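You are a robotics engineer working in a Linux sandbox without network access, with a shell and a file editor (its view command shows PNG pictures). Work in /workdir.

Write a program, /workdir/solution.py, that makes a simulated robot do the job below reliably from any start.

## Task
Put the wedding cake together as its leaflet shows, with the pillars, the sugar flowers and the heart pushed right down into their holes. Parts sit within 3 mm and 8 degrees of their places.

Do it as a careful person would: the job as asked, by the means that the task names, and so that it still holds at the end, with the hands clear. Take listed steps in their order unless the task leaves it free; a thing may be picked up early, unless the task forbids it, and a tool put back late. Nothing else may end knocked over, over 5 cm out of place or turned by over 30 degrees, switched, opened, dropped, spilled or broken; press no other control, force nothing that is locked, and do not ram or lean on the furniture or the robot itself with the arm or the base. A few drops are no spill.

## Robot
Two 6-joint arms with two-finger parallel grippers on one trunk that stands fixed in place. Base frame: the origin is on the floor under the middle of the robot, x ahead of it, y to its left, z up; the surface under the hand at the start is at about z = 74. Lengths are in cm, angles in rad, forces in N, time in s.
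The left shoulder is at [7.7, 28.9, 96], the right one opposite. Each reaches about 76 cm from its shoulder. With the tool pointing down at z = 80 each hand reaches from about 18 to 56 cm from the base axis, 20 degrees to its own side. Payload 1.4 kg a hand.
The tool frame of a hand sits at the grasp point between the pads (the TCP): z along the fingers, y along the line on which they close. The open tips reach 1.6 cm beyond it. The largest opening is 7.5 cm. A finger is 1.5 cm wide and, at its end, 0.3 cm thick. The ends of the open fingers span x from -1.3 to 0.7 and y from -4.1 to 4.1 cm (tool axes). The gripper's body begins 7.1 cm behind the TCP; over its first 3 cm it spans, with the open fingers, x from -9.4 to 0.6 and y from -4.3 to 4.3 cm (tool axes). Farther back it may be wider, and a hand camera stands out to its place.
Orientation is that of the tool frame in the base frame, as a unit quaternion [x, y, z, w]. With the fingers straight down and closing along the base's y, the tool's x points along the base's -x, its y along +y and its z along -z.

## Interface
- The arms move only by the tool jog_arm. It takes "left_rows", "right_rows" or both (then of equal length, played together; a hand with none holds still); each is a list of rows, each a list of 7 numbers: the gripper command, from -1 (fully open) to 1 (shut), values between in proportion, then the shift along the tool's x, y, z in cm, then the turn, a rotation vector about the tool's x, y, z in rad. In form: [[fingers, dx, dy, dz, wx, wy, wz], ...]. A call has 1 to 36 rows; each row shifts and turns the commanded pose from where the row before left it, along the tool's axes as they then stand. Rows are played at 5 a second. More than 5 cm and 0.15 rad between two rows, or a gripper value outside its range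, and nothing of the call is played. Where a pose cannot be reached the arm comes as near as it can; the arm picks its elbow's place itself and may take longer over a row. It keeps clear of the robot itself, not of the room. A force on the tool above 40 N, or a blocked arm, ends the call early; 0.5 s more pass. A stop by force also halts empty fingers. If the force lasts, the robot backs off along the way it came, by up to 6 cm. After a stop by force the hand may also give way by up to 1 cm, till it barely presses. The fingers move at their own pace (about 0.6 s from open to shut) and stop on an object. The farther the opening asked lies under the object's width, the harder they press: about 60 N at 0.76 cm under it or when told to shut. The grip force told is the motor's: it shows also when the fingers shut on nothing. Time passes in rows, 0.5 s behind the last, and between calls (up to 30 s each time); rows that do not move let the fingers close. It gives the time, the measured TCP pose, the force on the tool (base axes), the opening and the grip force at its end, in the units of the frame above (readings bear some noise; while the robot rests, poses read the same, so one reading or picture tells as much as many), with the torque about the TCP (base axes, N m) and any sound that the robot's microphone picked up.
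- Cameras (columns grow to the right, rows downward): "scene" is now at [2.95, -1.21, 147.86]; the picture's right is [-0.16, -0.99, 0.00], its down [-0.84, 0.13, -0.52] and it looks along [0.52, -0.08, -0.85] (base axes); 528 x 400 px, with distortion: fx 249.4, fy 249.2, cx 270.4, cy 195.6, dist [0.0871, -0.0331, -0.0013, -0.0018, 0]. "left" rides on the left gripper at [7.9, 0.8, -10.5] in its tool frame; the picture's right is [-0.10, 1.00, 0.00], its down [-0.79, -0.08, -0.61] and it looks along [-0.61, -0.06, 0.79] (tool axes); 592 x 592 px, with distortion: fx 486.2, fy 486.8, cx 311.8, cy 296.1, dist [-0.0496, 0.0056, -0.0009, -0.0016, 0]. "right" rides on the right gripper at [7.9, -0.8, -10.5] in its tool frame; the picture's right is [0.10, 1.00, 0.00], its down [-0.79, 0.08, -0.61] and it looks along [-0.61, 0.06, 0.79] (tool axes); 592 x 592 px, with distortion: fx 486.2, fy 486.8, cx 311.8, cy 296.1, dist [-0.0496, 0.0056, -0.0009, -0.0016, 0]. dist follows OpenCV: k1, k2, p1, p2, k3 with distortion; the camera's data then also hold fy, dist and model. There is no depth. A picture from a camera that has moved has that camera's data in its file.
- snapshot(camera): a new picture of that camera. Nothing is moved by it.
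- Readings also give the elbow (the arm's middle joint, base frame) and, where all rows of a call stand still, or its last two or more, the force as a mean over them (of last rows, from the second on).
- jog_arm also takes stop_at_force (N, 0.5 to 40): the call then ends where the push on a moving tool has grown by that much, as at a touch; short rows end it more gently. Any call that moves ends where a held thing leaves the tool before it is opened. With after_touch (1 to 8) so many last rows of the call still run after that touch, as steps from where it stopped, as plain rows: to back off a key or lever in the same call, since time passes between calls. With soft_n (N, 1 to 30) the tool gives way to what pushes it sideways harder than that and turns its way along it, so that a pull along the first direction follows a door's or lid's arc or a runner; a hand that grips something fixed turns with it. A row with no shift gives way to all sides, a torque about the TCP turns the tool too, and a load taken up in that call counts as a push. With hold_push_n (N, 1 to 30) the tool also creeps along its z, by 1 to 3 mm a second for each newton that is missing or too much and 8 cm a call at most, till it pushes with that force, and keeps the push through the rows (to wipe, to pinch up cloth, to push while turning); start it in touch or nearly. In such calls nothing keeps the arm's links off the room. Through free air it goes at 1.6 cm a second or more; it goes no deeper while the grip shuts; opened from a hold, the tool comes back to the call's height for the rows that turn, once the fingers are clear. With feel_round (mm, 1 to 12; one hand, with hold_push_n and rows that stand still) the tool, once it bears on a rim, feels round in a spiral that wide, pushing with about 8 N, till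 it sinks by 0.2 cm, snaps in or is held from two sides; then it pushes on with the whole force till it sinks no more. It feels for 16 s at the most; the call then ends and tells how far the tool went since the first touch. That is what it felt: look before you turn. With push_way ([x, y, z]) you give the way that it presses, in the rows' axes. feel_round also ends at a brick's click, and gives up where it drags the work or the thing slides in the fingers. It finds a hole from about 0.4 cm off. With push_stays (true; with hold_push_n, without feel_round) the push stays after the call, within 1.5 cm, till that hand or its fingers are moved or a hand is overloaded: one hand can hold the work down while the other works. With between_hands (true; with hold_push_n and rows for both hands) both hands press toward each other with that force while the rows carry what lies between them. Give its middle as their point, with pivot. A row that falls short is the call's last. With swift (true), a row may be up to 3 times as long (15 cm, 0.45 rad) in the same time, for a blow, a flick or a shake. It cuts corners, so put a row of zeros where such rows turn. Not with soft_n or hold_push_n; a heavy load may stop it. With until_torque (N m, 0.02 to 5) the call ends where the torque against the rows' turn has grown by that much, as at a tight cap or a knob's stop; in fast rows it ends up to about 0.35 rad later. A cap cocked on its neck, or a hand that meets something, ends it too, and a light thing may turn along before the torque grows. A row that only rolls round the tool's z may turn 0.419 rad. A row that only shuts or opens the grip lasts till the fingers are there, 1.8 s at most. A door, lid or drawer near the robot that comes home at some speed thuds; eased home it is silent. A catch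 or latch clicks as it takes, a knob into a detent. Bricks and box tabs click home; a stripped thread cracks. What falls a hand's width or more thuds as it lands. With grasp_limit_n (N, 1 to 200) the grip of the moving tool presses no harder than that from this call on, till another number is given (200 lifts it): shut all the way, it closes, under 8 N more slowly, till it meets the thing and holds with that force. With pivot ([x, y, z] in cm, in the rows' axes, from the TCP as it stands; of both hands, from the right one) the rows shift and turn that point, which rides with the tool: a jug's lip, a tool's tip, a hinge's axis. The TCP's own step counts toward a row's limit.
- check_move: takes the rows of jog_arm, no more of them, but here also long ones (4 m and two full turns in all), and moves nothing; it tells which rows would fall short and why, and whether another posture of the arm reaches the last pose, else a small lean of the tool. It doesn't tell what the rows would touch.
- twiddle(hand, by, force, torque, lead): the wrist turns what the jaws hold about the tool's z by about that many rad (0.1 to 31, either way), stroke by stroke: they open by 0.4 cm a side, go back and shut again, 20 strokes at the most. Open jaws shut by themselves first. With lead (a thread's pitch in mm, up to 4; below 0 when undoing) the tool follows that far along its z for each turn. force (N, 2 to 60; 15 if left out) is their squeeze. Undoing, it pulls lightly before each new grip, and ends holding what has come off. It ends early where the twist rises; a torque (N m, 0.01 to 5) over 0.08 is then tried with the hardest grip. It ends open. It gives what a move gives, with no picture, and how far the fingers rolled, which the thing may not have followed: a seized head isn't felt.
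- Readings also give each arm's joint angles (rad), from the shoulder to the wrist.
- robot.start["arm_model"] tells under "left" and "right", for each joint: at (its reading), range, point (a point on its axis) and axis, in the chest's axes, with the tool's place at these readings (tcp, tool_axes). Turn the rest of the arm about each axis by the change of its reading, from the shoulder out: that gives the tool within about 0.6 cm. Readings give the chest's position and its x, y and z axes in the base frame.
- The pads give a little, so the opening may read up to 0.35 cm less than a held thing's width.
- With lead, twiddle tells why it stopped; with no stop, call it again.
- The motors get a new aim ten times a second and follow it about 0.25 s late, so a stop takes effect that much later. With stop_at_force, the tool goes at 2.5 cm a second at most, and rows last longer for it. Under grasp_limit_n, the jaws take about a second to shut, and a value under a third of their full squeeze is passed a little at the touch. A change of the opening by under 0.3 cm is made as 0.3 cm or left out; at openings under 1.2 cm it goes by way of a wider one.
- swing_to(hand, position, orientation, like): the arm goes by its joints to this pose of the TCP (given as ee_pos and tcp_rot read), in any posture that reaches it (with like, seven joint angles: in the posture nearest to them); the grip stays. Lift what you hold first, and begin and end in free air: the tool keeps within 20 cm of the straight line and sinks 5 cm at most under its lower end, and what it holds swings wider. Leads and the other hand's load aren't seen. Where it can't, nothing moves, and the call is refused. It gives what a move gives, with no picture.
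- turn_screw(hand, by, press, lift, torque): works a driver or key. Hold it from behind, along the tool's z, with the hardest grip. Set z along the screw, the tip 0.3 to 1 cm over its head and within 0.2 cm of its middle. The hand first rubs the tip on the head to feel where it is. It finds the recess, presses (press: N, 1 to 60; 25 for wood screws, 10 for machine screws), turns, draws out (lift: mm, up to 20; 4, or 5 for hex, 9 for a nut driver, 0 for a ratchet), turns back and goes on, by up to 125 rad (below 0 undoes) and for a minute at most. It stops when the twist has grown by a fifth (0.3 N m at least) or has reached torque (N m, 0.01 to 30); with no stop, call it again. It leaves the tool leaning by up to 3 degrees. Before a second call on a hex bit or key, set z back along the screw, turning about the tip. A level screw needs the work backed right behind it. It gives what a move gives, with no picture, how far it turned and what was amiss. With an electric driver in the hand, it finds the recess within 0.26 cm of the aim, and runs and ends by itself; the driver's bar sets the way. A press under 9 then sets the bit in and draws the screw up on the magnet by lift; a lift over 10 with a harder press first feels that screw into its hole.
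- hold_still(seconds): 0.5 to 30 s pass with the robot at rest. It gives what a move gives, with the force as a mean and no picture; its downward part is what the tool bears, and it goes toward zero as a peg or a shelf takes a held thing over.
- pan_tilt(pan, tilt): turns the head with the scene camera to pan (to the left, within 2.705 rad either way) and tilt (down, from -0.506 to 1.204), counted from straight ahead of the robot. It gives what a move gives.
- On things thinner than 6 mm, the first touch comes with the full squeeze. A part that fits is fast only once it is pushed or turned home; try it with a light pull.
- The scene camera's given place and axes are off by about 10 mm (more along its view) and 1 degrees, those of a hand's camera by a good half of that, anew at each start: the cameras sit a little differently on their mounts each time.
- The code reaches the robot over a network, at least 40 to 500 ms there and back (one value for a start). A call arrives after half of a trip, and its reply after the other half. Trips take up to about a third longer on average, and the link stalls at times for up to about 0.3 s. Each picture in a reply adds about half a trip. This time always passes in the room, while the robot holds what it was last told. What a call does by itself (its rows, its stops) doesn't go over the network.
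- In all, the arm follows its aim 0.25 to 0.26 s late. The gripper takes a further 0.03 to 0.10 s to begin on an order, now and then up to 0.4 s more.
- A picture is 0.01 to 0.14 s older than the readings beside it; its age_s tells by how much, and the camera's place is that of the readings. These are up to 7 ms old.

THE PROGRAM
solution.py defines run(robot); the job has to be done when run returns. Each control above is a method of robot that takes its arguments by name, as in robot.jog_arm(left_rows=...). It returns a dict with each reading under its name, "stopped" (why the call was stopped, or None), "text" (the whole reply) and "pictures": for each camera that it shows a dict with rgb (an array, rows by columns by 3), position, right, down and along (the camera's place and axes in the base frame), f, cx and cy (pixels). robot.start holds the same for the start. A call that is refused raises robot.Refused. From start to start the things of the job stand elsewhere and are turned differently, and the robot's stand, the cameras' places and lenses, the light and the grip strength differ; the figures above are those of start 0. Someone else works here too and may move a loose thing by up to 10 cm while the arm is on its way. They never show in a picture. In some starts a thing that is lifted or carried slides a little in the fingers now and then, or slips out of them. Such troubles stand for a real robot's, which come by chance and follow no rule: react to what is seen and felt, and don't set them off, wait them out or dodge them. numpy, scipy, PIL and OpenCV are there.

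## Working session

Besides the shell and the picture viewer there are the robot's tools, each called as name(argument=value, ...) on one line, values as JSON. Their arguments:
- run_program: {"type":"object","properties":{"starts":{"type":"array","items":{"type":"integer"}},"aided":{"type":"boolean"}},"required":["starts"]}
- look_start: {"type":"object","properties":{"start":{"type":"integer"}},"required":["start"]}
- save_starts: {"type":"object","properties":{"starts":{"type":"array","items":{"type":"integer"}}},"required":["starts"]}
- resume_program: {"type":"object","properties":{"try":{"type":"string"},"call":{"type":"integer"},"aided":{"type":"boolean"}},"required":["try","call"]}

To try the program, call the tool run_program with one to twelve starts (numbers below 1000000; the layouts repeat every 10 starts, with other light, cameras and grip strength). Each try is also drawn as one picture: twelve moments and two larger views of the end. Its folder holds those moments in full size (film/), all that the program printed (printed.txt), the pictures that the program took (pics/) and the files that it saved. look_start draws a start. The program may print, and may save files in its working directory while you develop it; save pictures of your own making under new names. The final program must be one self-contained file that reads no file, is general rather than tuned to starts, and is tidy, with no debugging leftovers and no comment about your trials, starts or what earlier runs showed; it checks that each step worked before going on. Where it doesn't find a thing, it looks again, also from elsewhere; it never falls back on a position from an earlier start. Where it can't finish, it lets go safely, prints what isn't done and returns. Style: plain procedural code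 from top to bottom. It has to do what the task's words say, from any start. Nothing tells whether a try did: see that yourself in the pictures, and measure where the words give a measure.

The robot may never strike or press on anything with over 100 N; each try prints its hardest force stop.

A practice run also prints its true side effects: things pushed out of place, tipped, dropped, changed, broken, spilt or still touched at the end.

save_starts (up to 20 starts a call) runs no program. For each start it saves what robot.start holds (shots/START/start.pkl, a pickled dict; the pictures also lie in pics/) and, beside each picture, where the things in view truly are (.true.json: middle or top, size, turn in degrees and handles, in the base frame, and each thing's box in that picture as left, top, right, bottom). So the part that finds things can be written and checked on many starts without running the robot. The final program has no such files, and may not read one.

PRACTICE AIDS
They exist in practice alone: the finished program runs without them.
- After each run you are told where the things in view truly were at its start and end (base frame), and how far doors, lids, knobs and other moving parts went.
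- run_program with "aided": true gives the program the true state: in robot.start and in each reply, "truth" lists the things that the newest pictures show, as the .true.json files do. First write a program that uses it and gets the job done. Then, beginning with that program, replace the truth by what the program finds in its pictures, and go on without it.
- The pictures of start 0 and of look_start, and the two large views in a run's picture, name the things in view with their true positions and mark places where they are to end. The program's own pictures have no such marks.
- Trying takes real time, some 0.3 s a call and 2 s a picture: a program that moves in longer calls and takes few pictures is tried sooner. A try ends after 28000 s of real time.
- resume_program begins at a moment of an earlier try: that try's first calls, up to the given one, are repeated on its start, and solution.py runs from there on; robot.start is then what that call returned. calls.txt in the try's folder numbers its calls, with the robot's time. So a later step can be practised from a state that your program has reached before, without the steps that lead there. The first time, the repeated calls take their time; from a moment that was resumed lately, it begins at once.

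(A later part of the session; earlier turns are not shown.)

```bash
cd /workdir && cat dev/c1_kin.py dev/c15_parts.py dev/c2_move.py
```

```text
from itertools import combinations
from types import SimpleNamespace as Record

import cv2
import numpy as np
from scipy.optimize import least_squares
from scipy.spatial.transform import Rotation

# Lengths are in cm, angles in rad, forces in N.

HANDS = ("left", "right")
UP = np.array([0.0, 0.0, 1.0])
TABLE_Z = 74.0
HEADINGS = np.radians(np.arange(0, 360, 10.0))

# The arm: shoulder offset, upper arm, forearm, wrist link, and the TCP as seen from the wrist.
SHOULDER, UPPER_ARM, FOREARM, WRIST = 2.0, 26.4, 25.225, 7.4
TOOL = np.array([4.4, 0.0, 16.63])
ELBOW_BEND = 0.2402
JOINT_LOW = np.array([-2.4, -1.535, 0.0, -1.296, -1.536, -2.059])
JOINT_HIGH = np.array([2.4, 2.059, 2.814, 1.776, 1.536, 2.059])
STIFFNESS = np.array([80.0, 80.0, 80.0, 10.0, 10.0, 10.0])
FRICTION = np.array([0.006, 0.017, 0.010, 0.014, 0.014, 0.012])  # how far a joint trails its command
FINGERTIP = np.array([0.48, 3.97, 1.6])

# The errors that calibration finds for each arm: name, count and expected size.
ERRORS = (("cam_shift", [0.7] * 3), ("cam_turn", [0.01] * 3), ("zero", [0.006, 0.008, 0.007, 0.045, 0.03, 0.045]),
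          ("sag", [1e-6, 0.003, 0.004, 0.006, 0.006, 1e-6]), ("play", [0.001] * 6),
          ("base_shift", [0.25] * 3), ("base_turn", [0.004] * 2))
ERROR_SIZE = np.concatenate([size for _, size in ERRORS])
USUAL_PLAY = np.array([0.0024, 0.0014, 0.0006, 0.0009, 0.001, 0.002])


def unit(v):
    v = np.asarray(v, float)
    return v / np.maximum(np.linalg.norm(v, axis=-1, keepdims=True), 1e-9)


def norm(v):
    return np.linalg.norm(v, axis=-1)


def turn(axis, angle):
    """Rotation matrices about the x (0), y (1) or z (2) axis."""
    angle = np.asarray(angle, float)
    i, j = (axis + 1) % 3, (axis + 2) % 3
    m = np.zeros(angle.shape + (3, 3))
    m[..., axis, axis] = 1
    m[..., i, i] = m[..., j, j] = np.cos(angle)
    m[..., j, i] = np.sin(angle)
    m[..., i, j] = -m[..., j, i]
    return m


def rotation(vector):
    return Rotation.from_rotvec(vector).as_matrix()


def rotvec(matrix):
    return Rotation.from_matrix(matrix).as_rotvec()


def apply(matrices, vectors):
    return (matrices @ np.asarray(vectors, float)[..., None])[..., 0]


def leaning(heading, lean, roll=0.0):
    """The tool pointing down, tipped by `lean` toward the compass direction `heading`."""
    return turn(2, heading) @ turn(1, np.pi - np.asarray(lean)) @ turn(2, roll)


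def chain(arm, q):
    """Nominal tool pose, joint points and joint axes for joint angles q (..., 6)."""
    r1 = turn(2, q[..., 0])
    r2 = r1 @ turn(1, q[..., 1])
    r3 = r2 @ turn(1, q[..., 2])
    r4 = r3 @ turn(1, q[..., 3])
    rot = r4 @ turn(0, q[..., 4]) @ turn(2, q[..., 5])
    shoulder = arm.base + SHOULDER * r1[..., 0]
    elbow = shoulder + UPPER_ARM * r2[..., 2]
    knuckle = elbow + FOREARM * r3[..., 2]
    wrist = knuckle + WRIST * r4[..., 2]
    points = np.stack([arm.base + 0 * wrist, shoulder, elbow, knuckle, wrist, wrist], -2)
    axes = np.stack([r1[..., 2], r1[..., 1], r1[..., 1], r1[..., 1], r4[..., 0], rot[..., 2]], -2)
    return wrist + rot @ TOOL, rot, points, axes


def nominal_joints(arm, pos, rot):
    """Joint angles for nominal tool poses; NaN where the arm is too short."""
    w = pos - rot @ TOOL - arm.base
    q0 = np.arctan2(w[..., 1], w[..., 0])
    m = turn(2, -q0) @ rot
    pitch = (np.arctan2(m[..., 0, 2], m[..., 2, 2]) + 1) % (2 * np.pi) - 1
    r = np.hypot(w[..., 0], w[..., 1]) - SHOULDER - WRIST * np.sin(pitch)
    z = w[..., 2] - WRIST * np.cos(pitch)
    c = (r * r + z * z - UPPER_ARM ** 2 - FOREARM ** 2) / (2 * UPPER_ARM * FOREARM)
    q2 = np.where(np.abs(c) <= 1.003, np.arccos(np.clip(c, -1, 1)), np.nan)
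    q1 = np.arctan2(r, z) - np.arctan2(FOREARM * np.sin(q2), UPPER_ARM + FOREARM * np.cos(q2))
    return np.stack([q0, q1, q2, pitch - q1 - q2, np.arcsin(np.clip(-m[..., 1, 2], -1, 1)),
                     np.arctan2(m[..., 1, 0], m[..., 1, 1])], -1)


def joint_room(q):
    """How far the nearest joint is from its limit; negative out of reach."""
    return np.nan_to_num(np.minimum(q - JOINT_LOW, JOINT_HIGH - q).min(-1), nan=-9.0)


def weight_torque(points, axes, middle, weight):
    """The torque (N m) on each joint from a weight that hangs at `middle`."""
    lever = middle[..., None, :] - points
    return 0.01 * weight * (lever[..., 0] * axes[..., 1] - lever[..., 1] * axes[..., 0])


def gravity_torque(arm, q):
    pos, rot, points, axes = chain(arm, q)
    middles = [(points[..., i, :] + points[..., i + 1, :]) / 2 for i in (1, 2, 3)]
    middles += [points[..., 4, :] + reach * rot[..., 2] for reach in (1.0, 6.5)] + [pos]
    return sum((np.arange(6) <= link + 1) * weight_torque(points, axes, middle, weight)
               for link, (weight, middle) in enumerate(zip((12.8, 8.8, 4.4, 3.4, 7.8, arm.weight), middles)))


def set_errors(arm, values):
    arm.errors = values
    parts = np.split(values, np.cumsum([len(size) for _, size in ERRORS])[:-1])
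    for (name, _), part in zip(ERRORS, parts):
        setattr(arm, name, part)
    arm.base_rot = rotation([*arm.base_turn, 0])
    arm.cam_pos = arm.mount_pos + arm.cam_shift
    arm.cam_rot = arm.mount_rot @ rotation(arm.cam_turn)


def true_pose(arm, q, heading=0.0, torque=None):
    """Where the tool really is at motor readings q, after the joints last moved by `heading`."""
    torque = gravity_torque(arm, q) if torque is None else torque
    pos, rot = chain(arm, q + arm.zero + arm.sag * torque - (USUAL_PLAY + arm.play) * heading)[:2]
    return arm.base + arm.base_shift + (pos - arm.base) @ arm.base_rot.T, arm.base_rot @ rot


def joints_for(arm, pos, rot):
    """The motor readings at which the tool really has this pose."""
    pos = arm.base + (pos - arm.base - arm.base_shift) @ arm.base_rot
    q = nominal_joints(arm, pos, arm.base_rot.T @ rot) - arm.zero
    return q - arm.sag * gravity_torque(arm, q)


def make_arm(start, hand):
    side = 1 if hand == "left" else -1
    along = unit([-0.609, -0.0597 * side, 0.791])
    right = unit(np.cross(np.cross(along, [-0.0977 * side, 0.9952, 0]), along))
    first, second = start["arm_model"][hand]["point"][:2]
    arm = Record(name=hand, side=side, base=np.array([*first[:2], second[2]]) + start["chest position"],
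                 mount_pos=np.array([7.92, 0.79 * side, -10.47]),
                 mount_rot=np.column_stack([right, np.cross(along, right), along]),
                 q=None, heading=np.zeros(6), grip=-1.0, sights=[], tips=None, load=None, weight=0.0,
                 stiction=FRICTION.copy(), trail=np.array([FRICTION, FRICTION]))
    set_errors(arm, np.zeros(len(ERROR_SIZE)))
    return arm


# ---------------------------------------------------------------- the parts

GREEN, BLUE, WHITE, WOOD, LEAF, YELLOW, PINK, RED, DARK = 2 ** np.arange(9)
PINCH = np.array([-0.15, 0.0, 1.0])  # the point between the pads at which parts are held


def ring(radius, degrees):
    return radius * np.column_stack([np.cos(np.radians(degrees)), np.sin(np.radians(degrees)), np.zeros(len(degrees))])


def turned(*profile):
    """Points on a body of revolution, from its (height, radius) pairs."""
    return np.vstack([ring(radius, np.arange(0, 360, 22.5)) + height * UP for height, radius in profile])


STEM = ((0, 0.15), (0.12, 0.25), (1.4, 0.25))
BUD_HOLES = ring(4.5, [60, 300, 180]) + 6.7 * UP


def flower(name, count, colour, radius, height, grip):
    head = turned(*[(2.3 + (height - 2.3) * h, radius * r) for h, r in
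                    ((0, 0.4), (0.18, 0.78), (0.42, 1), (0.68, 0.95), (0.88, 0.68), (1, 0.3))])
    return Record(name=name, count=count, shape=((0, 2.4, 0.25), (2.4, height, radius)), grip=grip,
                  widths=(1.3 * radius, 2 * radius), squeeze=40, lean=0.5, headings=HEADINGS, turns=36,
                  depth=2.4, edge=STEM, holes=None, middle=(2.3 + height) / 2,
                  spot=(colour | LEAF, radius, (75.2, 76.2, 77.4, 78.2)),
                  looks=((colour, head), (WHITE, turned((0, 0.25), (2.0, 0.25))),
                         (LEAF, turned((2.15, 0.3), (2.45, 0.55 * radius)))))


# shape: cylinders (from, to, radius) above the foot, the last of which is gripped, at height `grip`.
# widths: the least and most that it measures there. lean, headings: how the hand best leans on it, from which sides.
# turns: in how many turns about its axis it looks the same. depth: how far it goes into or over its place.
# edge: the profile of its lower end. holes: the places and the width of the holes in its top.
# spot: the colour, radius and levels at which its `middle` is searched. looks: convex pieces and their colours.
LARGE_ROSE = flower("large rose", 1, RED, 2.05, 5.4, 3.9)
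ROSE = flower("rose", 6, PINK, 1.35, 4.4, 3.55)
BUD = flower("rosebud", 3, YELLOW, 1.15, 4.1, 3.45)
HEART_EDGE = ((0.3, 2.4), (1.75, 3.85), (2.05, 4.55), (1.75, 5.3), (1.0, 5.55))
HEART = Record(name="heart", count=1, shape=((0, 2.6, 0.3), (2.6, 5.6, 2.1)), grip=4.6,
               widths=(0.7, 4.1), squeeze=30, lean=0.55, headings=HEADINGS[::9], turns=2,
               depth=1.6, edge=STEM, holes=None, middle=4.2, spot=(YELLOW, 1.2, (74.8, 79.8)),
               looks=((YELLOW, np.array([(x, side * y, z) for y, z in HEART_EDGE for x in (-0.35, 0.35) for side in (-1, 1)])),
                      (YELLOW, turned((1.6, 0.55), (2.5, 0.55)))))
PILLAR = Record(name="pillar", count=3, shape=((0, 12.5, 0.8),), grip=9.0,
                widths=(1.3, 1.6), squeeze=40, lean=0.3, headings=HEADINGS, turns=36,
                depth=7.0, edge=((0, 0.52), (0.6, 0.8), (3.5, 0.8)), holes=(np.array([12.5 * UP]), 1.05),
                middle=8.0, spot=(WHITE, 0.8, (74.8, 82.5)), looks=((WHITE, turned((3.0, 0.8), (12.5, 0.8))),))
COLLAR = Record(name="collar", count=3, shape=((0, 1.6, 1.35),), grip=1.1,
                widths=(2.2, 2.7), squeeze=40, lean=0.4, headings=HEADINGS, turns=36,
                depth=5.5, edge=((0, 1.35), (1.6, 1.35)), holes=None, middle=0.8, spot=(YELLOW, 1.45, (75.0,)),
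                looks=((YELLOW, turned((0, 1.35), (1.6, 1.35))), (~YELLOW, turned((0.9, 0.55)))))
MIDDLE_TIER = Record(name="middle tier", count=1,
                     shape=((0, 1.0, 5.0), (1.0, 1.4, 6.9), (1.4, 6.7, 6.1), (6.7, 9.5, 0.6)), grip=7.9,
                     widths=(0.9, 1.2), squeeze=11, lean=0.6, headings=HEADINGS[3::6], turns=3,
                     depth=1.0, edge=((1.0, 6.9), (1.4, 6.9)), holes=(BUD_HOLES, 0.6),
                     middle=4.0, spot=(WHITE | PINK, 6.8, (78.0,)),
                     looks=((WHITE | PINK, turned((1.0, 6.9), (1.4, 6.9), (6.3, 6.1), (6.7, 5.7))),))
TOP_TIER = Record(name="top tier", count=1, shape=((0, 5.2, 2.6),), grip=3.9,
                  widths=(4.3, 5.0), squeeze=4, lean=0.5, headings=HEADINGS, turns=36,
                  depth=2.8, edge=((0, 2.5), (4.6, 2.5)), holes=(np.array([5.2 * UP]), 0.6),
                  middle=2.6, spot=(WHITE | PINK, 3.0, (76.6,)),
                  looks=((WHITE | PINK, turned((0, 2.75), (4.9, 2.5), (5.2, 2.2))),))
FLOWERS = (LARGE_ROSE, ROSE, BUD)
KINDS = (MIDDLE_TIER, TOP_TIER, PILLAR, HEART, COLLAR, *FLOWERS)


def make_thing(kind, foot, axis=UP, yaw=0.0):
    return Record(kind=kind, foot=np.array(foot, float), axis=unit(axis), yaw=yaw, seat=None, quality=0.0)


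def middle_of(thing):
    return thing.foot + thing.kind.middle * thing.axis


def tipped_to(axis):
    """The least rotation that takes the vertical to this axis."""
    hinge = np.array([-axis[1], axis[0], 0.0])
    return rotation((unit(hinge) if norm(hinge) > 1e-6 else np.array([1.0, 0, 0])) * np.arctan2(norm(hinge), axis[2]))


def frame_of(thing):
    return tipped_to(thing.axis) @ turn(2, thing.yaw)


def held(arm):
    """The arm's load, which is known in the tool frame, as a thing in the base frame."""
    frame = arm.rot @ arm.load.frame
    spoke = frame[:, 0] @ tipped_to(frame[:, 2])
    return make_thing(arm.load.kind, arm.pos + arm.rot @ arm.load.foot, frame[:, 2], np.arctan2(spoke[1], spoke[0]))


# ---------------------------------------------------------------- moving and looking

def take_readings(world, reply):
    world.reply = reply
    for arm in world.arms.values():
        q = nominal_joints(arm, np.array(reply[arm.name + "_ee_pos"]),
                           Rotation.from_quat(reply[arm.name + "_tcp_rot"]).as_matrix())
        if arm.q is not None:
            arm.heading = np.where(np.abs(q - arm.q) > 0.004, np.sign(q - arm.q), arm.heading)
        arm.q = q
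        arm.pos, arm.rot = true_pose(arm, q, arm.heading)
        arm.gap = reply[arm.name + "_finger_gap"]
        arm.force = np.array(reply[arm.name + "_force"])


def rows_through(arm, aims, grip):
    """Rows for jog_arm that lead the commanded pose through these joint angles."""
    pos, rot = chain(arm, np.vstack([arm.aim, aims]))[:2]
    back = rot[:-1].transpose(0, 2, 1)
    steps = np.hstack([apply(back, np.diff(pos, axis=0)), rotvec(back @ rot[1:])])
    return [[float(grip), *map(float, step)] for step in steps]


def effort(arm, way):
    """The length of each step of a way through joint angles, in rows at full speed."""
    pos, rot = chain(arm, way)[:2]
    turns = np.arccos(np.clip(((rot[..., :-1, :, :] * rot[..., 1:, :, :]).sum((-1, -2)) - 1) / 2, -1, 1))
    return np.maximum(norm(np.diff(pos, axis=-2)) / 4.8, turns / 0.145)


def spaced(arm, start, aims, longest=1.0):
    """The way from `start` through the joint angles, cut into steps of at most so many rows."""
    out = []
    for aim in aims:
        count = int(8 * effort(arm, np.linspace(start, aim, 9)).max() / longest) + 1
        out.extend(np.linspace(start, aim, count + 1)[1:])
        start = aim
    return np.array(out)


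def take_over(world, arm):
    """Make the arm's present pose its commanded one, which is unknown at first and after a stop."""
    arm.aim = arm.q
    pos, rot = chain(arm, arm.q)[:2]
    try:
        take_readings(world, world.robot.swing_to(hand=arm.name, position=pos.tolist(),
                                                  orientation=Rotation.from_matrix(rot).as_quat().tolist()))
    except world.robot.Refused:
        pass


def play(world, arm, aims, **options):
    """Command the joint angles, one in each row. Tells whether all of them were played."""
    aims = np.clip(aims, JOINT_LOW + 0.005, JOINT_HIGH - 0.005)
    if arm.weight:
        pos, _, points, axes = chain(arm, aims)
        aims = aims - weight_torque(points, axes, pos, arm.weight) / STIFFNESS
    aims = spaced(arm, arm.aim, aims)
    for first in range(0, len(aims), 36):
        part = aims[first:first + 36]
        reply = world.robot.jog_arm(**{arm.name + "_rows": rows_through(arm, part, arm.grip)}, **options)
        arm.aim = part[-1]
        take_readings(world, reply)
        if reply["stopped"] or "out of reach" in reply["text"]:
            take_over(world, arm)
            return False
    return True


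def lead_of(arm, way):
    """How far the command has to be ahead of each joint as it turns this way (-1 to 1)."""
    return way * np.where(way > 0, *arm.trail)


def glide(world, arm, aims, speed=0.85, touching=False):
    """Ease through the joint angles, leading each joint by its friction, which is learned in free air."""
    way = np.vstack([arm.q, spaced(arm, arm.q, aims, 0.25)])
    gone = np.concatenate([[0], np.cumsum(effort(arm, way) + 1e-6)])
    count = np.ceil(gone[-1] / speed + 2.2)
    row = np.arange(count)
    pace = np.minimum(1, np.minimum((row + 0.6) / 2.2, (count - row - 0.4) / 3))
    q = np.column_stack([np.interp(np.cumsum(pace) / pace.sum() * gone[-1], gone, joint) for joint in way.T])
    turning = np.clip(np.diff(np.vstack([arm.q, q]), axis=0) / pace[:, None] / 0.003, -1, 1)
    led = q + lead_of(arm, turning)
    if not play(world, arm, np.vstack([led, led[-1], led[-1], q[-1]])):
        return False
    DEV.glides.append((arm.name, speed, count, q[-1], q[-1] - way[0], turning[-1], q[-1] - arm.q, arm.trail, bool(arm.load)))  #D
    if not touching:
        short = np.array([[1], [-1]]) * np.clip(q[-1] - arm.q, -0.01, 0.01) * (turning[-3:].mean(0) == [[1], [-1]])
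        arm.trail = np.clip(arm.trail + 0.3 * short, 0.2 * FRICTION, 2.4 * FRICTION)
    return True


def straight_way(arm, start, goal, count):
    """Joint angles (..., count, 6) on which the tool goes straight from one posture to another."""
    (p, r), (p_goal, r_goal) = chain(arm, start)[:2], chain(arm, goal)[:2]
    share = np.linspace(0, 1, count)[:, None]
    turns = rotvec(np.nan_to_num(np.swapaxes(r, -1, -2) @ r_goal).reshape(-1, 3, 3)).reshape(p.shape)
    steps = rotation((turns[..., None, :] * share).reshape(-1, 3)).reshape(p.shape[:-1] + (count, 3, 3))
    return nominal_joints(arm, p[..., None, :] + (p_goal - p)[..., None, :] * share, r[..., None, :, :] @ steps)


def slide(world, arm, pos, rot, speed=0.5, touching=False):
    """Go straight to a pose, or as far toward it as the arm reaches."""
    goal = joints_for(arm, pos, rot)
    if joint_room(goal) < 0:
        share = np.linspace(0, 1, 12)[:, None]
        way = joints_for(arm, arm.pos + share * (pos - arm.pos), rot)
        goal = np.vstack([arm.q, way[joint_room(way) > 0]])[-1]
    way = straight_way(arm, arm.q, goal, 7)[1:]
    return glide(world, arm, np.vstack([way[joint_room(way) > 0], goal]), speed, touching)


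def levers(arm, point):
    """How far a point of the tool goes for a turn of each joint, (3, 6)."""
    pos, rot, points, axes = chain(arm, arm.q + arm.zero)
    return np.cross(axes, pos + rot @ point - points).T


def nudge(world, arm, point, target, within=0.06, height_within=0.2, tries=6):
    """Bring a point of the tool right to a target by short pulses that overcome the joints' stiction."""
    for attempt in range(tries + 1):
        miss = target - arm.pos - arm.rot @ point
        if attempt == tries or norm(miss[:2]) < within and abs(miss[2]) < height_within:
            return miss
        lever, start, wanted = levers(arm, point), arm.q, np.zeros(6)
        if abs(miss[2]) > height_within:
            wanted[[1, 3, 4]] = np.linalg.solve(lever[:, [1, 3, 4]], miss)
        else:
            wanted[[3, 4]] = np.linalg.solve(lever[:2, [3, 4]], miss[:2])
        wanted = np.clip(wanted, -0.06, 0.06) * (np.abs(wanted) * norm(lever.T) > within / 2)
        far, way = np.abs(wanted) > 0.012, np.sign(wanted)
        play(world, arm, [start + way * arm.stiction + wanted * np.where(far, 1.2, 2.2),
                          start + wanted + far * way * arm.stiction * 0.8, start + wanted])
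        short = np.clip(way * (wanted - (arm.q - start)), -0.004, 0.004)
        arm.stiction = np.clip(arm.stiction + 0.7 * short, 0.5 * FRICTION, 2.2 * FRICTION)


def set_opening(world, arm, gap, squeeze=None):
    arm.grip = float(np.clip(1 - 2 * gap / 7.5, -1, 1))
    play(world, arm, [arm.q], **({} if squeeze is None else {"grasp_limit_n": squeeze}))


def look(world, arm=None):
    """A new picture from this arm's camera, or from the head's, with the camera's corrected pose."""
    name = arm.name if arm else "scene"
    shot = world.robot.snapshot(camera=name)["pictures"][name]
    view = Record(arm=arm, rgb=np.asarray(shot["rgb"]), colours=None, dist=np.array(shot.get("dist", np.zeros(5)), float),
                  matrix=np.array([[shot["f"], 0, shot["cx"]], [0, shot.get("fy", shot["f"]), shot["cy"]], [0, 0, 1]]),
                  pos=np.array(shot["position"], float), rot=np.column_stack([shot["right"], shot["down"], shot["along"]]))
    if arm:
        rot = view.rot @ arm.mount_rot.T
        view.q = nominal_joints(arm, view.pos - rot @ arm.mount_pos, rot)
        view.heading, view.gap = arm.heading, arm.gap
        place_view(view)
    return view


def place_view(view):
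    view.tool_pos, view.tool_rot = true_pose(view.arm, view.q, view.heading)
    view.pos = view.tool_pos + view.tool_rot @ view.arm.cam_pos
    view.rot = view.tool_rot @ view.arm.cam_rot


def project(view, points):
    """Pixels of base-frame points (..., 3)."""
    local = (np.asarray(points, float) - view.pos) @ view.rot
    depth = np.maximum(local[..., 2], 0.5)
    x, y = np.clip(local[..., 0] / depth, -1.6, 1.6), np.clip(local[..., 1] / depth, -1.6, 1.6)
    k1, k2, p1, p2, k3 = view.dist
    r2 = x * x + y * y
    gain = 1 + r2 * (k1 + r2 * (k2 + r2 * k3))
    u = x * gain + 2 * p1 * x * y + p2 * (r2 + 2 * x * x)
    v = y * gain + p1 * (r2 + 2 * y * y) + 2 * p2 * x * y
    return np.stack([view.matrix[0, 0] * u + view.matrix[0, 2], view.matrix[1, 1] * v + view.matrix[1, 2]], -1)


def straighten(view, pixels):
    """Pixels as points (x, y, 1) in the camera's frame."""
    flat = cv2.undistortPoints(np.asarray(pixels, float).reshape(-1, 1, 2), view.matrix, view.dist)
    return np.hstack([flat[:, 0], np.ones((len(flat), 1))])


def on_level(view, pixels, z):
    """Where the rays through these pixels meet the level plane at height z."""
    rays = straighten(view, pixels) @ view.rot.T
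    return view.pos + rays * (z - view.pos[2]) / np.minimum(rays[:, 2:], -1e-3)
```

```bash
cd /workdir && cat dev/c3_cal.py dev/c4_plan.py dev/c5_grasp.py
```

```text
# ---------------------------------------------------------------- calibrating on the bottom tier

CAKE_TOP = 82.2

# The bottom tier's holes: six for roses, three for pillars, one for the large rose.
CAKE_HOLES = np.vstack([ring(8.1, [30, 90, 150, 210, 270, 330]), ring(4.6, [0, 120, 240]), [[0, 0, 0]]])
HOLE_WIDTHS = np.array([0.6] * 6 + [1.7] * 3 + [0.6])


def cake_holes(cake):
    return CAKE_HOLES @ turn(2, cake[2]).T + [cake[0], cake[1], CAKE_TOP]


def dark_spots(view):
    """Round dark spots on an even, lighter ground: column, row and area of each."""
    grey = cv2.GaussianBlur(view.rgb.astype(np.float32).mean(2), (0, 0), 0.8)
    ground = cv2.morphologyEx(grey, cv2.MORPH_CLOSE, np.ones((75, 75), np.uint8))
    count, labels, stats, _ = cv2.connectedComponentsWithStats((grey < 0.62 * ground).astype(np.uint8))
    spots = []
    for i in range(1, count):
        x, y, w, h, area = stats[i]
        if area < 15 or max(w, h) > 85 or area < 0.5 * w * h or min(x, y) < 6 \
                or x + w > grey.shape[1] - 6 or y + h > grey.shape[0] - 6:
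            continue
        box = np.s_[y - 6:y + h + 6, x - 6:x + w + 6]
        spot = (labels[box] == i).astype(np.uint8)
        near = cv2.dilate(spot, np.ones((7, 7), np.uint8))
        around = grey[box][cv2.dilate(spot, np.ones((13, 13), np.uint8)) > near]
        level = np.median(around)
        if around.min() < 0.72 * level or level < 45 or grey[box][spot > 0].min() > 0.45 * level:
            continue
        weight = np.clip((0.85 - grey[box] / level) / 0.4, 0, 1) * near
        rows, columns = np.mgrid[box]
        spots.append([(columns * weight).sum() / weight.sum(), (rows * weight).sum() / weight.sum(), weight.sum()])
    return np.array(spots).reshape(-1, 3)


def holes_on_level(view, z, spots=None):
    """The dark spots taken as holes in a level top at height z: pixels, places and widths."""
    spots = dark_spots(view) if spots is None else spots
    if not len(spots):
        return np.zeros((0, 2)), np.zeros((0, 3)), np.zeros(0)
    places = on_level(view, spots[:, :2], z)
    depth = (places - view.pos) @ view.rot[:, 2]
    area = spots[:, 2] * np.abs(depth) ** 3 / abs(view.pos[2] - z) / view.matrix[0, 0] ** 2
    return spots[:, :2], places, 2 * np.sqrt(area / np.pi)


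def match_holes(view, holes, widths, reach):
    """Pair the picture's holes with the known ones, which may seem shifted by up to `reach`."""
    pixels, places, seen_widths = holes_on_level(view, holes[0, 2])
    unlike = 99 * (np.abs(np.log(seen_widths[:, None] / widths)) > 0.4)
    offsets = places[:, None] - holes
    slack = 0.3 + 0.28 * reach
    best, pairs = 0, (pixels[:0], np.zeros(0, int))
    for shift in offsets[norm(offsets) + unlike < reach]:
        misses = norm(offsets - shift) + unlike
        good = misses.min(1) < slack
        score = (1.3 * slack - misses.min(1)[good]).sum()
        if score > best:
            best, pairs = score, (pixels[good], misses.argmin(1)[good])
    return pairs


def find_fingertips(views):
    """The two open fingertips, as the dark points that stay put from picture to picture."""
    grey = np.percentile([view.rgb.mean(2) for view in views], 93, axis=0).astype(np.float32)
    level = 0.28 * np.median(grey[150:200, 200:420]) + 0.72 * np.percentile(grey[300:420], 10)
    fine = cv2.resize(grey[150:350], None, fx=4, fy=4)
    _, labels, stats, _ = cv2.connectedComponentsWithStats((fine < level).astype(np.uint8))
    tips = []
    for i in 1 + np.argsort(-stats[1:, 4])[:2]:
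        rows, columns = np.nonzero(labels[:, 400:2000] == i)
        if len(rows):
            tips.append([(columns[rows < rows.min() + 12].mean() + 400.5) / 4 - 0.5, rows.min() / 4 + 149.5])
    tips = np.array(sorted(tips))
    if len(tips) < 2 or not 220 < tips[1, 0] - tips[0, 0] < 350 or abs(tips[1, 1] - tips[0, 1]) > 45:
        return None
    return straighten(views[0], tips)[:, :2]


def calibrate(world):
    """Fit both arms' errors and the cake's place to all sights of the cake's holes so far."""
    arms = [arm for arm in world.arms.values() if arm.sights]
    data = []
    for arm in arms:
        q, heading = (np.array([getattr(sight, key) for sight in arm.sights]) for key in ("q", "heading"))
        which = np.concatenate([np.full(len(sight.holes), i) for i, sight in enumerate(arm.sights)])
        data.append((q, heading, gravity_torque(arm, q), which, np.concatenate([s.holes for s in arm.sights]),
                     np.vstack([sight.rays for sight in arm.sights])))

    def misses(values):
        out = [values[3:], (values[:3] - world.cake_guess) / [4, 4, 0.2]]
        holes = cake_holes(values[:3])
        for arm, part, (q, heading, torque, which, index, rays) in zip(arms, values[3:].reshape(len(arms), -1), data):
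            set_errors(arm, part * ERROR_SIZE)
            pos, rot = true_pose(arm, q, heading, torque)
            local = (np.einsum("nji,nj->ni", rot[which], holes[index] - pos[which]) - arm.cam_pos) @ arm.cam_rot
            out.append(486 * (local[:, :2] / local[:, 2:] - rays).ravel())
            if arm.tips is not None:
                local = (FINGERTIP * [[1, -1, 1], [1, 1, 1]] - arm.cam_pos) @ arm.cam_rot
                out.append(900 * (local[:, :2] / local[:, 2:] - arm.tips).ravel())
        return np.concatenate(out)

    first = np.concatenate([world.cake] + [arm.errors / ERROR_SIZE for arm in arms])
    fit = least_squares(misses, first, loss="soft_l1", f_scale=2.5, max_nfev=25)
    world.cake = fit.x[:3]
    left = misses(fit.x)[len(first):]
    take_readings(world, world.reply)
    return float(np.percentile(np.abs(left), 95))


def add_sight(world, view, reach):
    pixels, index = match_holes(view, cake_holes(world.cake), HOLE_WIDTHS, reach)
    if len(set(index)) == len(index) >= 5:
        view.arm.sights.append(Record(q=view.q, heading=view.heading, holes=index,
                                      rays=straighten(view, pixels)[:, :2]))
        return True
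    return False


# ---------------------------------------------------------------- keeping clear

# A finger as rows of balls: z, radius and the x of each ball.
FINGER = ((1.3, 0.3, (-0.3, 0.25)), (0.5, 0.35, (-0.95, -0.3, 0.3)), (-0.5, 0.45, (-1.6, -0.7, 0.25)),
          (-1.8, 0.6, (-2.3, -1.05, 0.15)), (-3.3, 0.8, (-3.1, -1.55, 0.0)), (-5.0, 0.95, (-4.1, -2.05, 0.0)),
          (-6.5, 1.1, (-5.0, -2.5, 0.0)))
PALM = [(x, y, -8.7, 1.9) for x in (-7.8, -5.3, -2.8, -0.3) for y in (-4.3, -1.5, 1.5, 4.3)]
MOTOR = [(-4.4, 0, -12, 3.4), (-4.4, 0, -15.5, 3.6), (-4.4, 0, -19, 3.6)]
BRACKET = [(x, 0, -12, 1.3) for x in (0.5, 3.0, 5.5)]
BODY = [(-6, 0, 0, 20, 46, 2.5, 91.5), (6, 30, 0, 0, 0, 6.5, 102), (6, -30, 0, 0, 0, 6.5, 102)]


def hand_balls(arm, gap):
    """Balls (x, y, z, radius) that cover a hand, in its tool frame."""
    fingers = [(x, side * (gap / 2 + r), z, r) for z, r, xs in FINGER for x in xs for side in (-1, 1)]
    return np.array(fingers + PALM + MOTOR + BRACKET + [(8.6, 0.8 * arm.side, -11.4, 2.2)])


def arm_balls(arm, q, gap):
    """Middles (..., n, 3) and radii of the balls that cover the whole arm at joint angles q."""
    pos, rot = true_pose(arm, q)
    hand = hand_balls(arm, gap)
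    joints = chain(arm, q + arm.zero)[2]
    links = [joints[..., i, :] * (1 - s) + joints[..., i + 1, :] * s
             for i, shares in ((3, (0.5, 1.0)), (2, (0.2, 0.4, 0.6, 0.8, 1.0)), (1, (0.3, 0.55, 0.8, 1.0)))
             for s in shares]
    middles = np.concatenate([pos[..., None, :] + hand[:, :3] @ np.swapaxes(rot, -1, -2), np.stack(links, -2)], -2)
    return middles, np.concatenate([hand[:, 3], np.full(len(links), 4.8)])


def distance_to(solids, points, flat=0.0):
    """From points (or level discs of radius `flat`) to the nearest solid.

    A solid stands on the table: x, y, yaw, half length, half width, rounding and top.
    """
    nearest = points[..., 2] - TABLE_Z
    for x, y, yaw, length, width, rounding, top in solids:
        dx, dy, c, s = points[..., 0] - x, points[..., 1] - y, np.cos(yaw), np.sin(yaw)
        along, across = np.abs(c * dx + s * dy) - length, np.abs(c * dy - s * dx) - width
        beside = np.hypot(np.maximum(along, 0), np.maximum(across, 0)) - rounding - flat \
            + np.minimum(np.maximum(along, across), 0)
        above = points[..., 2] - top
        nearest = np.minimum(nearest, np.where((beside > 0) & (above > 0), np.hypot(beside, above), np.maximum(beside, above)))
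    return nearest


def between_arms(first, second):
    """The gap between sets of balls: the first (..., n, 3), the second (m, 3)."""
    (a, a_radii), (b, b_radii) = first, second
    squares = (a * a).sum(-1)[..., None] + (b * b).sum(-1) - 2 * a @ b.T
    return (np.sqrt(np.maximum(squares, 0)) - a_radii[:, None] - b_radii).min((-1, -2))


def solids_of(world, things, gripped=None):
    """The fixtures and these things as solids, but for the piece of a thing that is to be gripped."""
    solids = BODY + [solid for fixture in world.fixtures.values() for solid in fixture]
    for thing in things:
        upright, lying = abs(thing.axis[2]), norm(thing.axis[:2])
        for low, high, radius in thing.kind.shape[:-1 if thing is gripped else None]:
            x, y, z = thing.foot + thing.axis * (low + high) / 2
            half = (high - low) / 2
            solids.append((x, y, np.arctan2(thing.axis[1], thing.axis[0]), half * lying, radius * (1 - upright),
                           radius * upright, z + half * upright + radius * lying))
    return solids


def clearance(world, arm, q, gap=None, gripped=None, loaded=True, alone=False):
    """The room around the arm and its load at joint angles q (..., 6); -9 out of reach."""
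    room = np.full(q.shape[:-1], -9.0)
    good = (joint_room(q) > 0.04) & (np.nan_to_num(q[..., 2]) > 0.2)
    if good.any():
        other = other_arm(world, arm)
        solids = solids_of(world, world.things + ([held(other)] if other.load else []), gripped)
        middles, radii = arm_balls(arm, q[good], arm.gap if gap is None else gap)
        free = (distance_to(solids, middles[:, :-4]) - radii[:-4]).min(-1)
        if loaded and arm.load:
            pos, rot = true_pose(arm, q[good])
            for low, high, radius in arm.load.kind.shape:
                ball = min(radius, (high - low) / 2)
                heights = np.linspace(low + ball, high - ball, int((high - low) / 1.6) + 1)[:, None]
                points = pos[:, None] + (arm.load.foot + heights * arm.load.frame[:, 2]) @ np.swapaxes(rot, -1, -2)
                free = np.minimum(free, distance_to(solids, points, radius - ball).min(-1) - ball)
        if not alone:
            free = np.minimum(free, between_arms((middles, radii), arm_balls(other, other.q, other.gap)) - 3.0)
        room[good] = free
    return room


def other_arm(world, arm):
    return world.arms[HANDS[arm.name == "left"]]


def find_route(world, arm, goal, margin=3.0):
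    """Joint angles that lead to the goal with room to spare, a heavy load upright; None if there are none."""
    ends = np.array([arm.q, goal])
    (pos, rot), end_room = chain(arm, ends)[:2], clearance(world, arm, ends)
    stops = ends[:, None] + np.zeros((2, 400, 6))
    spread = np.linspace(0, 1, 400)[:, None]
    for end in (0, 1):
        shift = world.random.uniform([-22, -14, 0], [6, 14, 22], (400, 3)) * spread ** 0.7
        shift += (pos[1 - end] - pos[end]) * world.random.uniform(0, 0.4, (400, 1)) * spread
        tip = turn(1, world.random.uniform(-0.9, 0.2, 400) * spread[:, 0] * (arm.weight == 0))
        stops[end] = nominal_joints(arm, pos[end] + shift, rot[end] @ tip)
    corners = np.stack([arm.q + 0 * stops[0], *stops, goal + 0 * stops[0]], 1)
    corners = corners[joint_room(corners[:, 1:3]).min(1) > 0.0]
    if arm.weight:
        ways = straight_way(arm, corners[:, :-1], corners[:, 1:], 12).reshape(len(corners), -1, 6)
    else:
        ways = np.linspace(corners[:, :-1], corners[:, 1:], 12, axis=2).reshape(len(corners), -1, 6)
    ways = ways[joint_room(ways[:, 1:]).min(1) > 0.0]
    best, route = -0.9 * margin, None
    for way in ways[np.argsort(effort(arm, ways).sum(1))]:
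        way = np.vstack([arm.q, spaced(arm, arm.q, way[1:], 0.45)]) if effort(arm, way).max() > 0.45 else way
        points = chain(arm, way)[0]
        wanted = np.minimum(margin, (np.maximum(end_room, -1) - 0.3 + 0.3 * norm(points[:, None] - pos)).min(1))
        room = clearance(world, arm, way[2:])
        spare = np.where(room < np.minimum(wanted[2:], 0.8), -9, room - wanted[2:]).min()
        if spare > best:
            best, route = spare, way
        if spare > -0.3:
            break
    return route


def travel(world, arm, goal):
    """Go to the joint angles around whatever is in the way. Tells whether the arm got there."""
    route = find_route(world, arm, goal)
    return route is not None and glide(world, arm, route, 0.5 if arm.weight else 0.9)


def park(world, arm):
    goal = np.array([0.75 * arm.side, -0.3, 1.6, 1.4, 0, 0])
    return norm(arm.q - goal) < 0.1 or travel(world, arm, goal)


def travel_to_best(world, arm, postures, scores):
    """Go to the best of the postures to which there is a way. Gives its number, or None."""
    scores = np.array(scores, float)
    for _ in range(4):
        if not len(scores) or scores.max() < -8:
            break
        best = scores.argmax()
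        if travel(world, arm, postures[best]):
            return best
        scores[norm(postures - postures[best]) < 0.25] = -9
    return None


def viewpoints(world, arm, target, near, far, rows=(-0.35, -0.2), count=9000):
    """Postures that put the target in the picture, clear of the fingers, with their lines of sight and distances."""
    random = world.random.uniform
    facing = np.arctan2(*(target - arm.base)[1::-1])
    rots = leaning(facing + random(-2.4, 2.4, count), random(-0.5, 1.6, count), random(-1.8, 1.8, count))
    rays = apply(rots @ arm.cam_rot, unit(random([-0.1, rows[0], 1], [0.1, rows[1], 1], (count, 3))))
    distances = random(near, far, count)
    q = joints_for(arm, target - rays * distances[:, None] - rots @ arm.cam_pos, rots)
    good = np.flatnonzero((joint_room(q) > 0.08) & (rays[:, 2] < 0))[:1500]
    good = good[clearance(world, arm, q[good]) > 1.8]
    return q[good], rays[good], distances[good]


def open_view(world, arm, target, rays, without=None):
    """How widely the lines of sight to the target pass everything else, the other arm too."""
    back = np.array([1.0, 1.6, 2.3, 3, 4, 5, 6, 7, 8.5, 10, 12, 14, 17, 20])
    points = target - rays[:, None] * back[:, None]
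    other = other_arm(world, arm)
    middles, radii = arm_balls(other, other.q, other.gap)
    solids = solids_of(world, [thing for thing in world.things if thing is not without])
    return np.minimum(distance_to(solids, points), (norm(points[:, :, None] - middles) - radii).min(-1)).min(-1)


# ---------------------------------------------------------------- choosing postures

SEAT_LEANS = np.radians(np.arange(10, 81, 10.0))


def open_gap(kind):
    return min(kind.widths[1] + 1.4, 7.5)


def ease_of(q):
    """A preference for postures away from the joints' limits and from the stretched arm."""
    return np.minimum(joint_room(q), 0.3) + np.minimum(np.nan_to_num(q[..., 2]), 0.7) \
        - 0.1 * np.nan_to_num(np.abs(q[..., 4:])).sum(-1)


def rate(world, arm, pos, rot, steps, gripped=None):
    """How good many tool poses are over steps of (rise, way back along the fingers, opening); -9 if they won't do."""
    room = np.full(len(pos), 9.0)
    for rise, back, gap in steps:
        live = room > -0.1
        q = joints_for(arm, pos[live] + rise * UP - back * rot[live, :, 2], rot[live])
        room[live] = np.minimum(room[live], clearance(world, arm, q, gap, gripped, loaded=False, alone=True))
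    return np.where(room > -0.1, 2 * np.minimum(room, 0.6) + ease_of(joints_for(arm, pos, rot)), -9)


def seat_scores(world, arm, seat, foot, rots):
    """How good these orientations of the tool are for putting a part, held with its foot there, into the seat."""
    depth, width = seat.travel, seat.kind.widths[1]
    steps = ((-depth, 0, width + 0.6), (-depth / 2, 0, width), (0, 0, width), (2.2, 0, width), (-depth, 3.5, width + 0.6))
    return rate(world, arm, seat.point - rots @ foot, rots, steps)


def seat_merits(world, seat):
    """For each hand, how good each lean on the part and each side to grip it from is for this seat."""
    kind, merits = seat.kind, {hand: [] for hand in HANDS}
    for lean in SEAT_LEANS:
        rots = leaning(world.cake[2] + kind.headings, lean)
        for hand, arm in world.arms.items():
            scores = seat_scores(world, arm, seat, PINCH - kind.grip * rots[0, 2], rots)
            merits[hand].append(np.tile(scores.reshape(kind.turns, -1).max(0), kind.turns) - 0.8 * abs(lean - kind.lean))
    return {hand: np.array(merit) for hand, merit in merits.items()}


def grasp_postures(world, arm, thing, leans):
    """The tool's orientations (leans, headings) for gripping a part across its axis, and how good each is."""
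    kind = thing.kind
    rots = frame_of(thing) @ leaning(kind.headings, leans[:, None])
    flat = rots.reshape(-1, 3, 3)
    gap = open_gap(kind)
    steps = ((0, 0, gap), (0, 2, gap), (0, 4.5, gap), (lift_for(world, thing), 0, kind.widths[1]))
    scores = rate(world, arm, grip_point(thing) - flat @ PINCH, flat, steps, thing)
    return rots, scores.reshape(rots.shape[:2]) - np.abs(rots[..., 2, 1])


def grip_point(thing):
    return thing.foot + thing.kind.grip * thing.axis


def lift_for(world, thing):
    """How far the thing has to be lifted to come clear of its holder."""
    return 1.5 + max(support_at(world, grip_point(thing) + UP) - thing.foot[2], 0)


def best_grasp(world, thing, merits, leans=SEAT_LEANS):
    """The best way to grip the thing, given each hand's merit at each lean: its score, arm and orientation."""
    best = Record(score=-9.0, thing=thing)
    for hand, merit in merits.items():
        if merit.max() > -4:
            useful = merit.max(1) > -4
            rots, scores = grasp_postures(world, world.arms[hand], thing, leans[useful])
            scores = scores + merit[useful]
            if scores.max() > best.score:
                best = Record(score=scores.max(), thing=thing, arm=world.arms[hand], rot=rots.reshape(-1, 3, 3)[scores.argmax()])
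    return best
```

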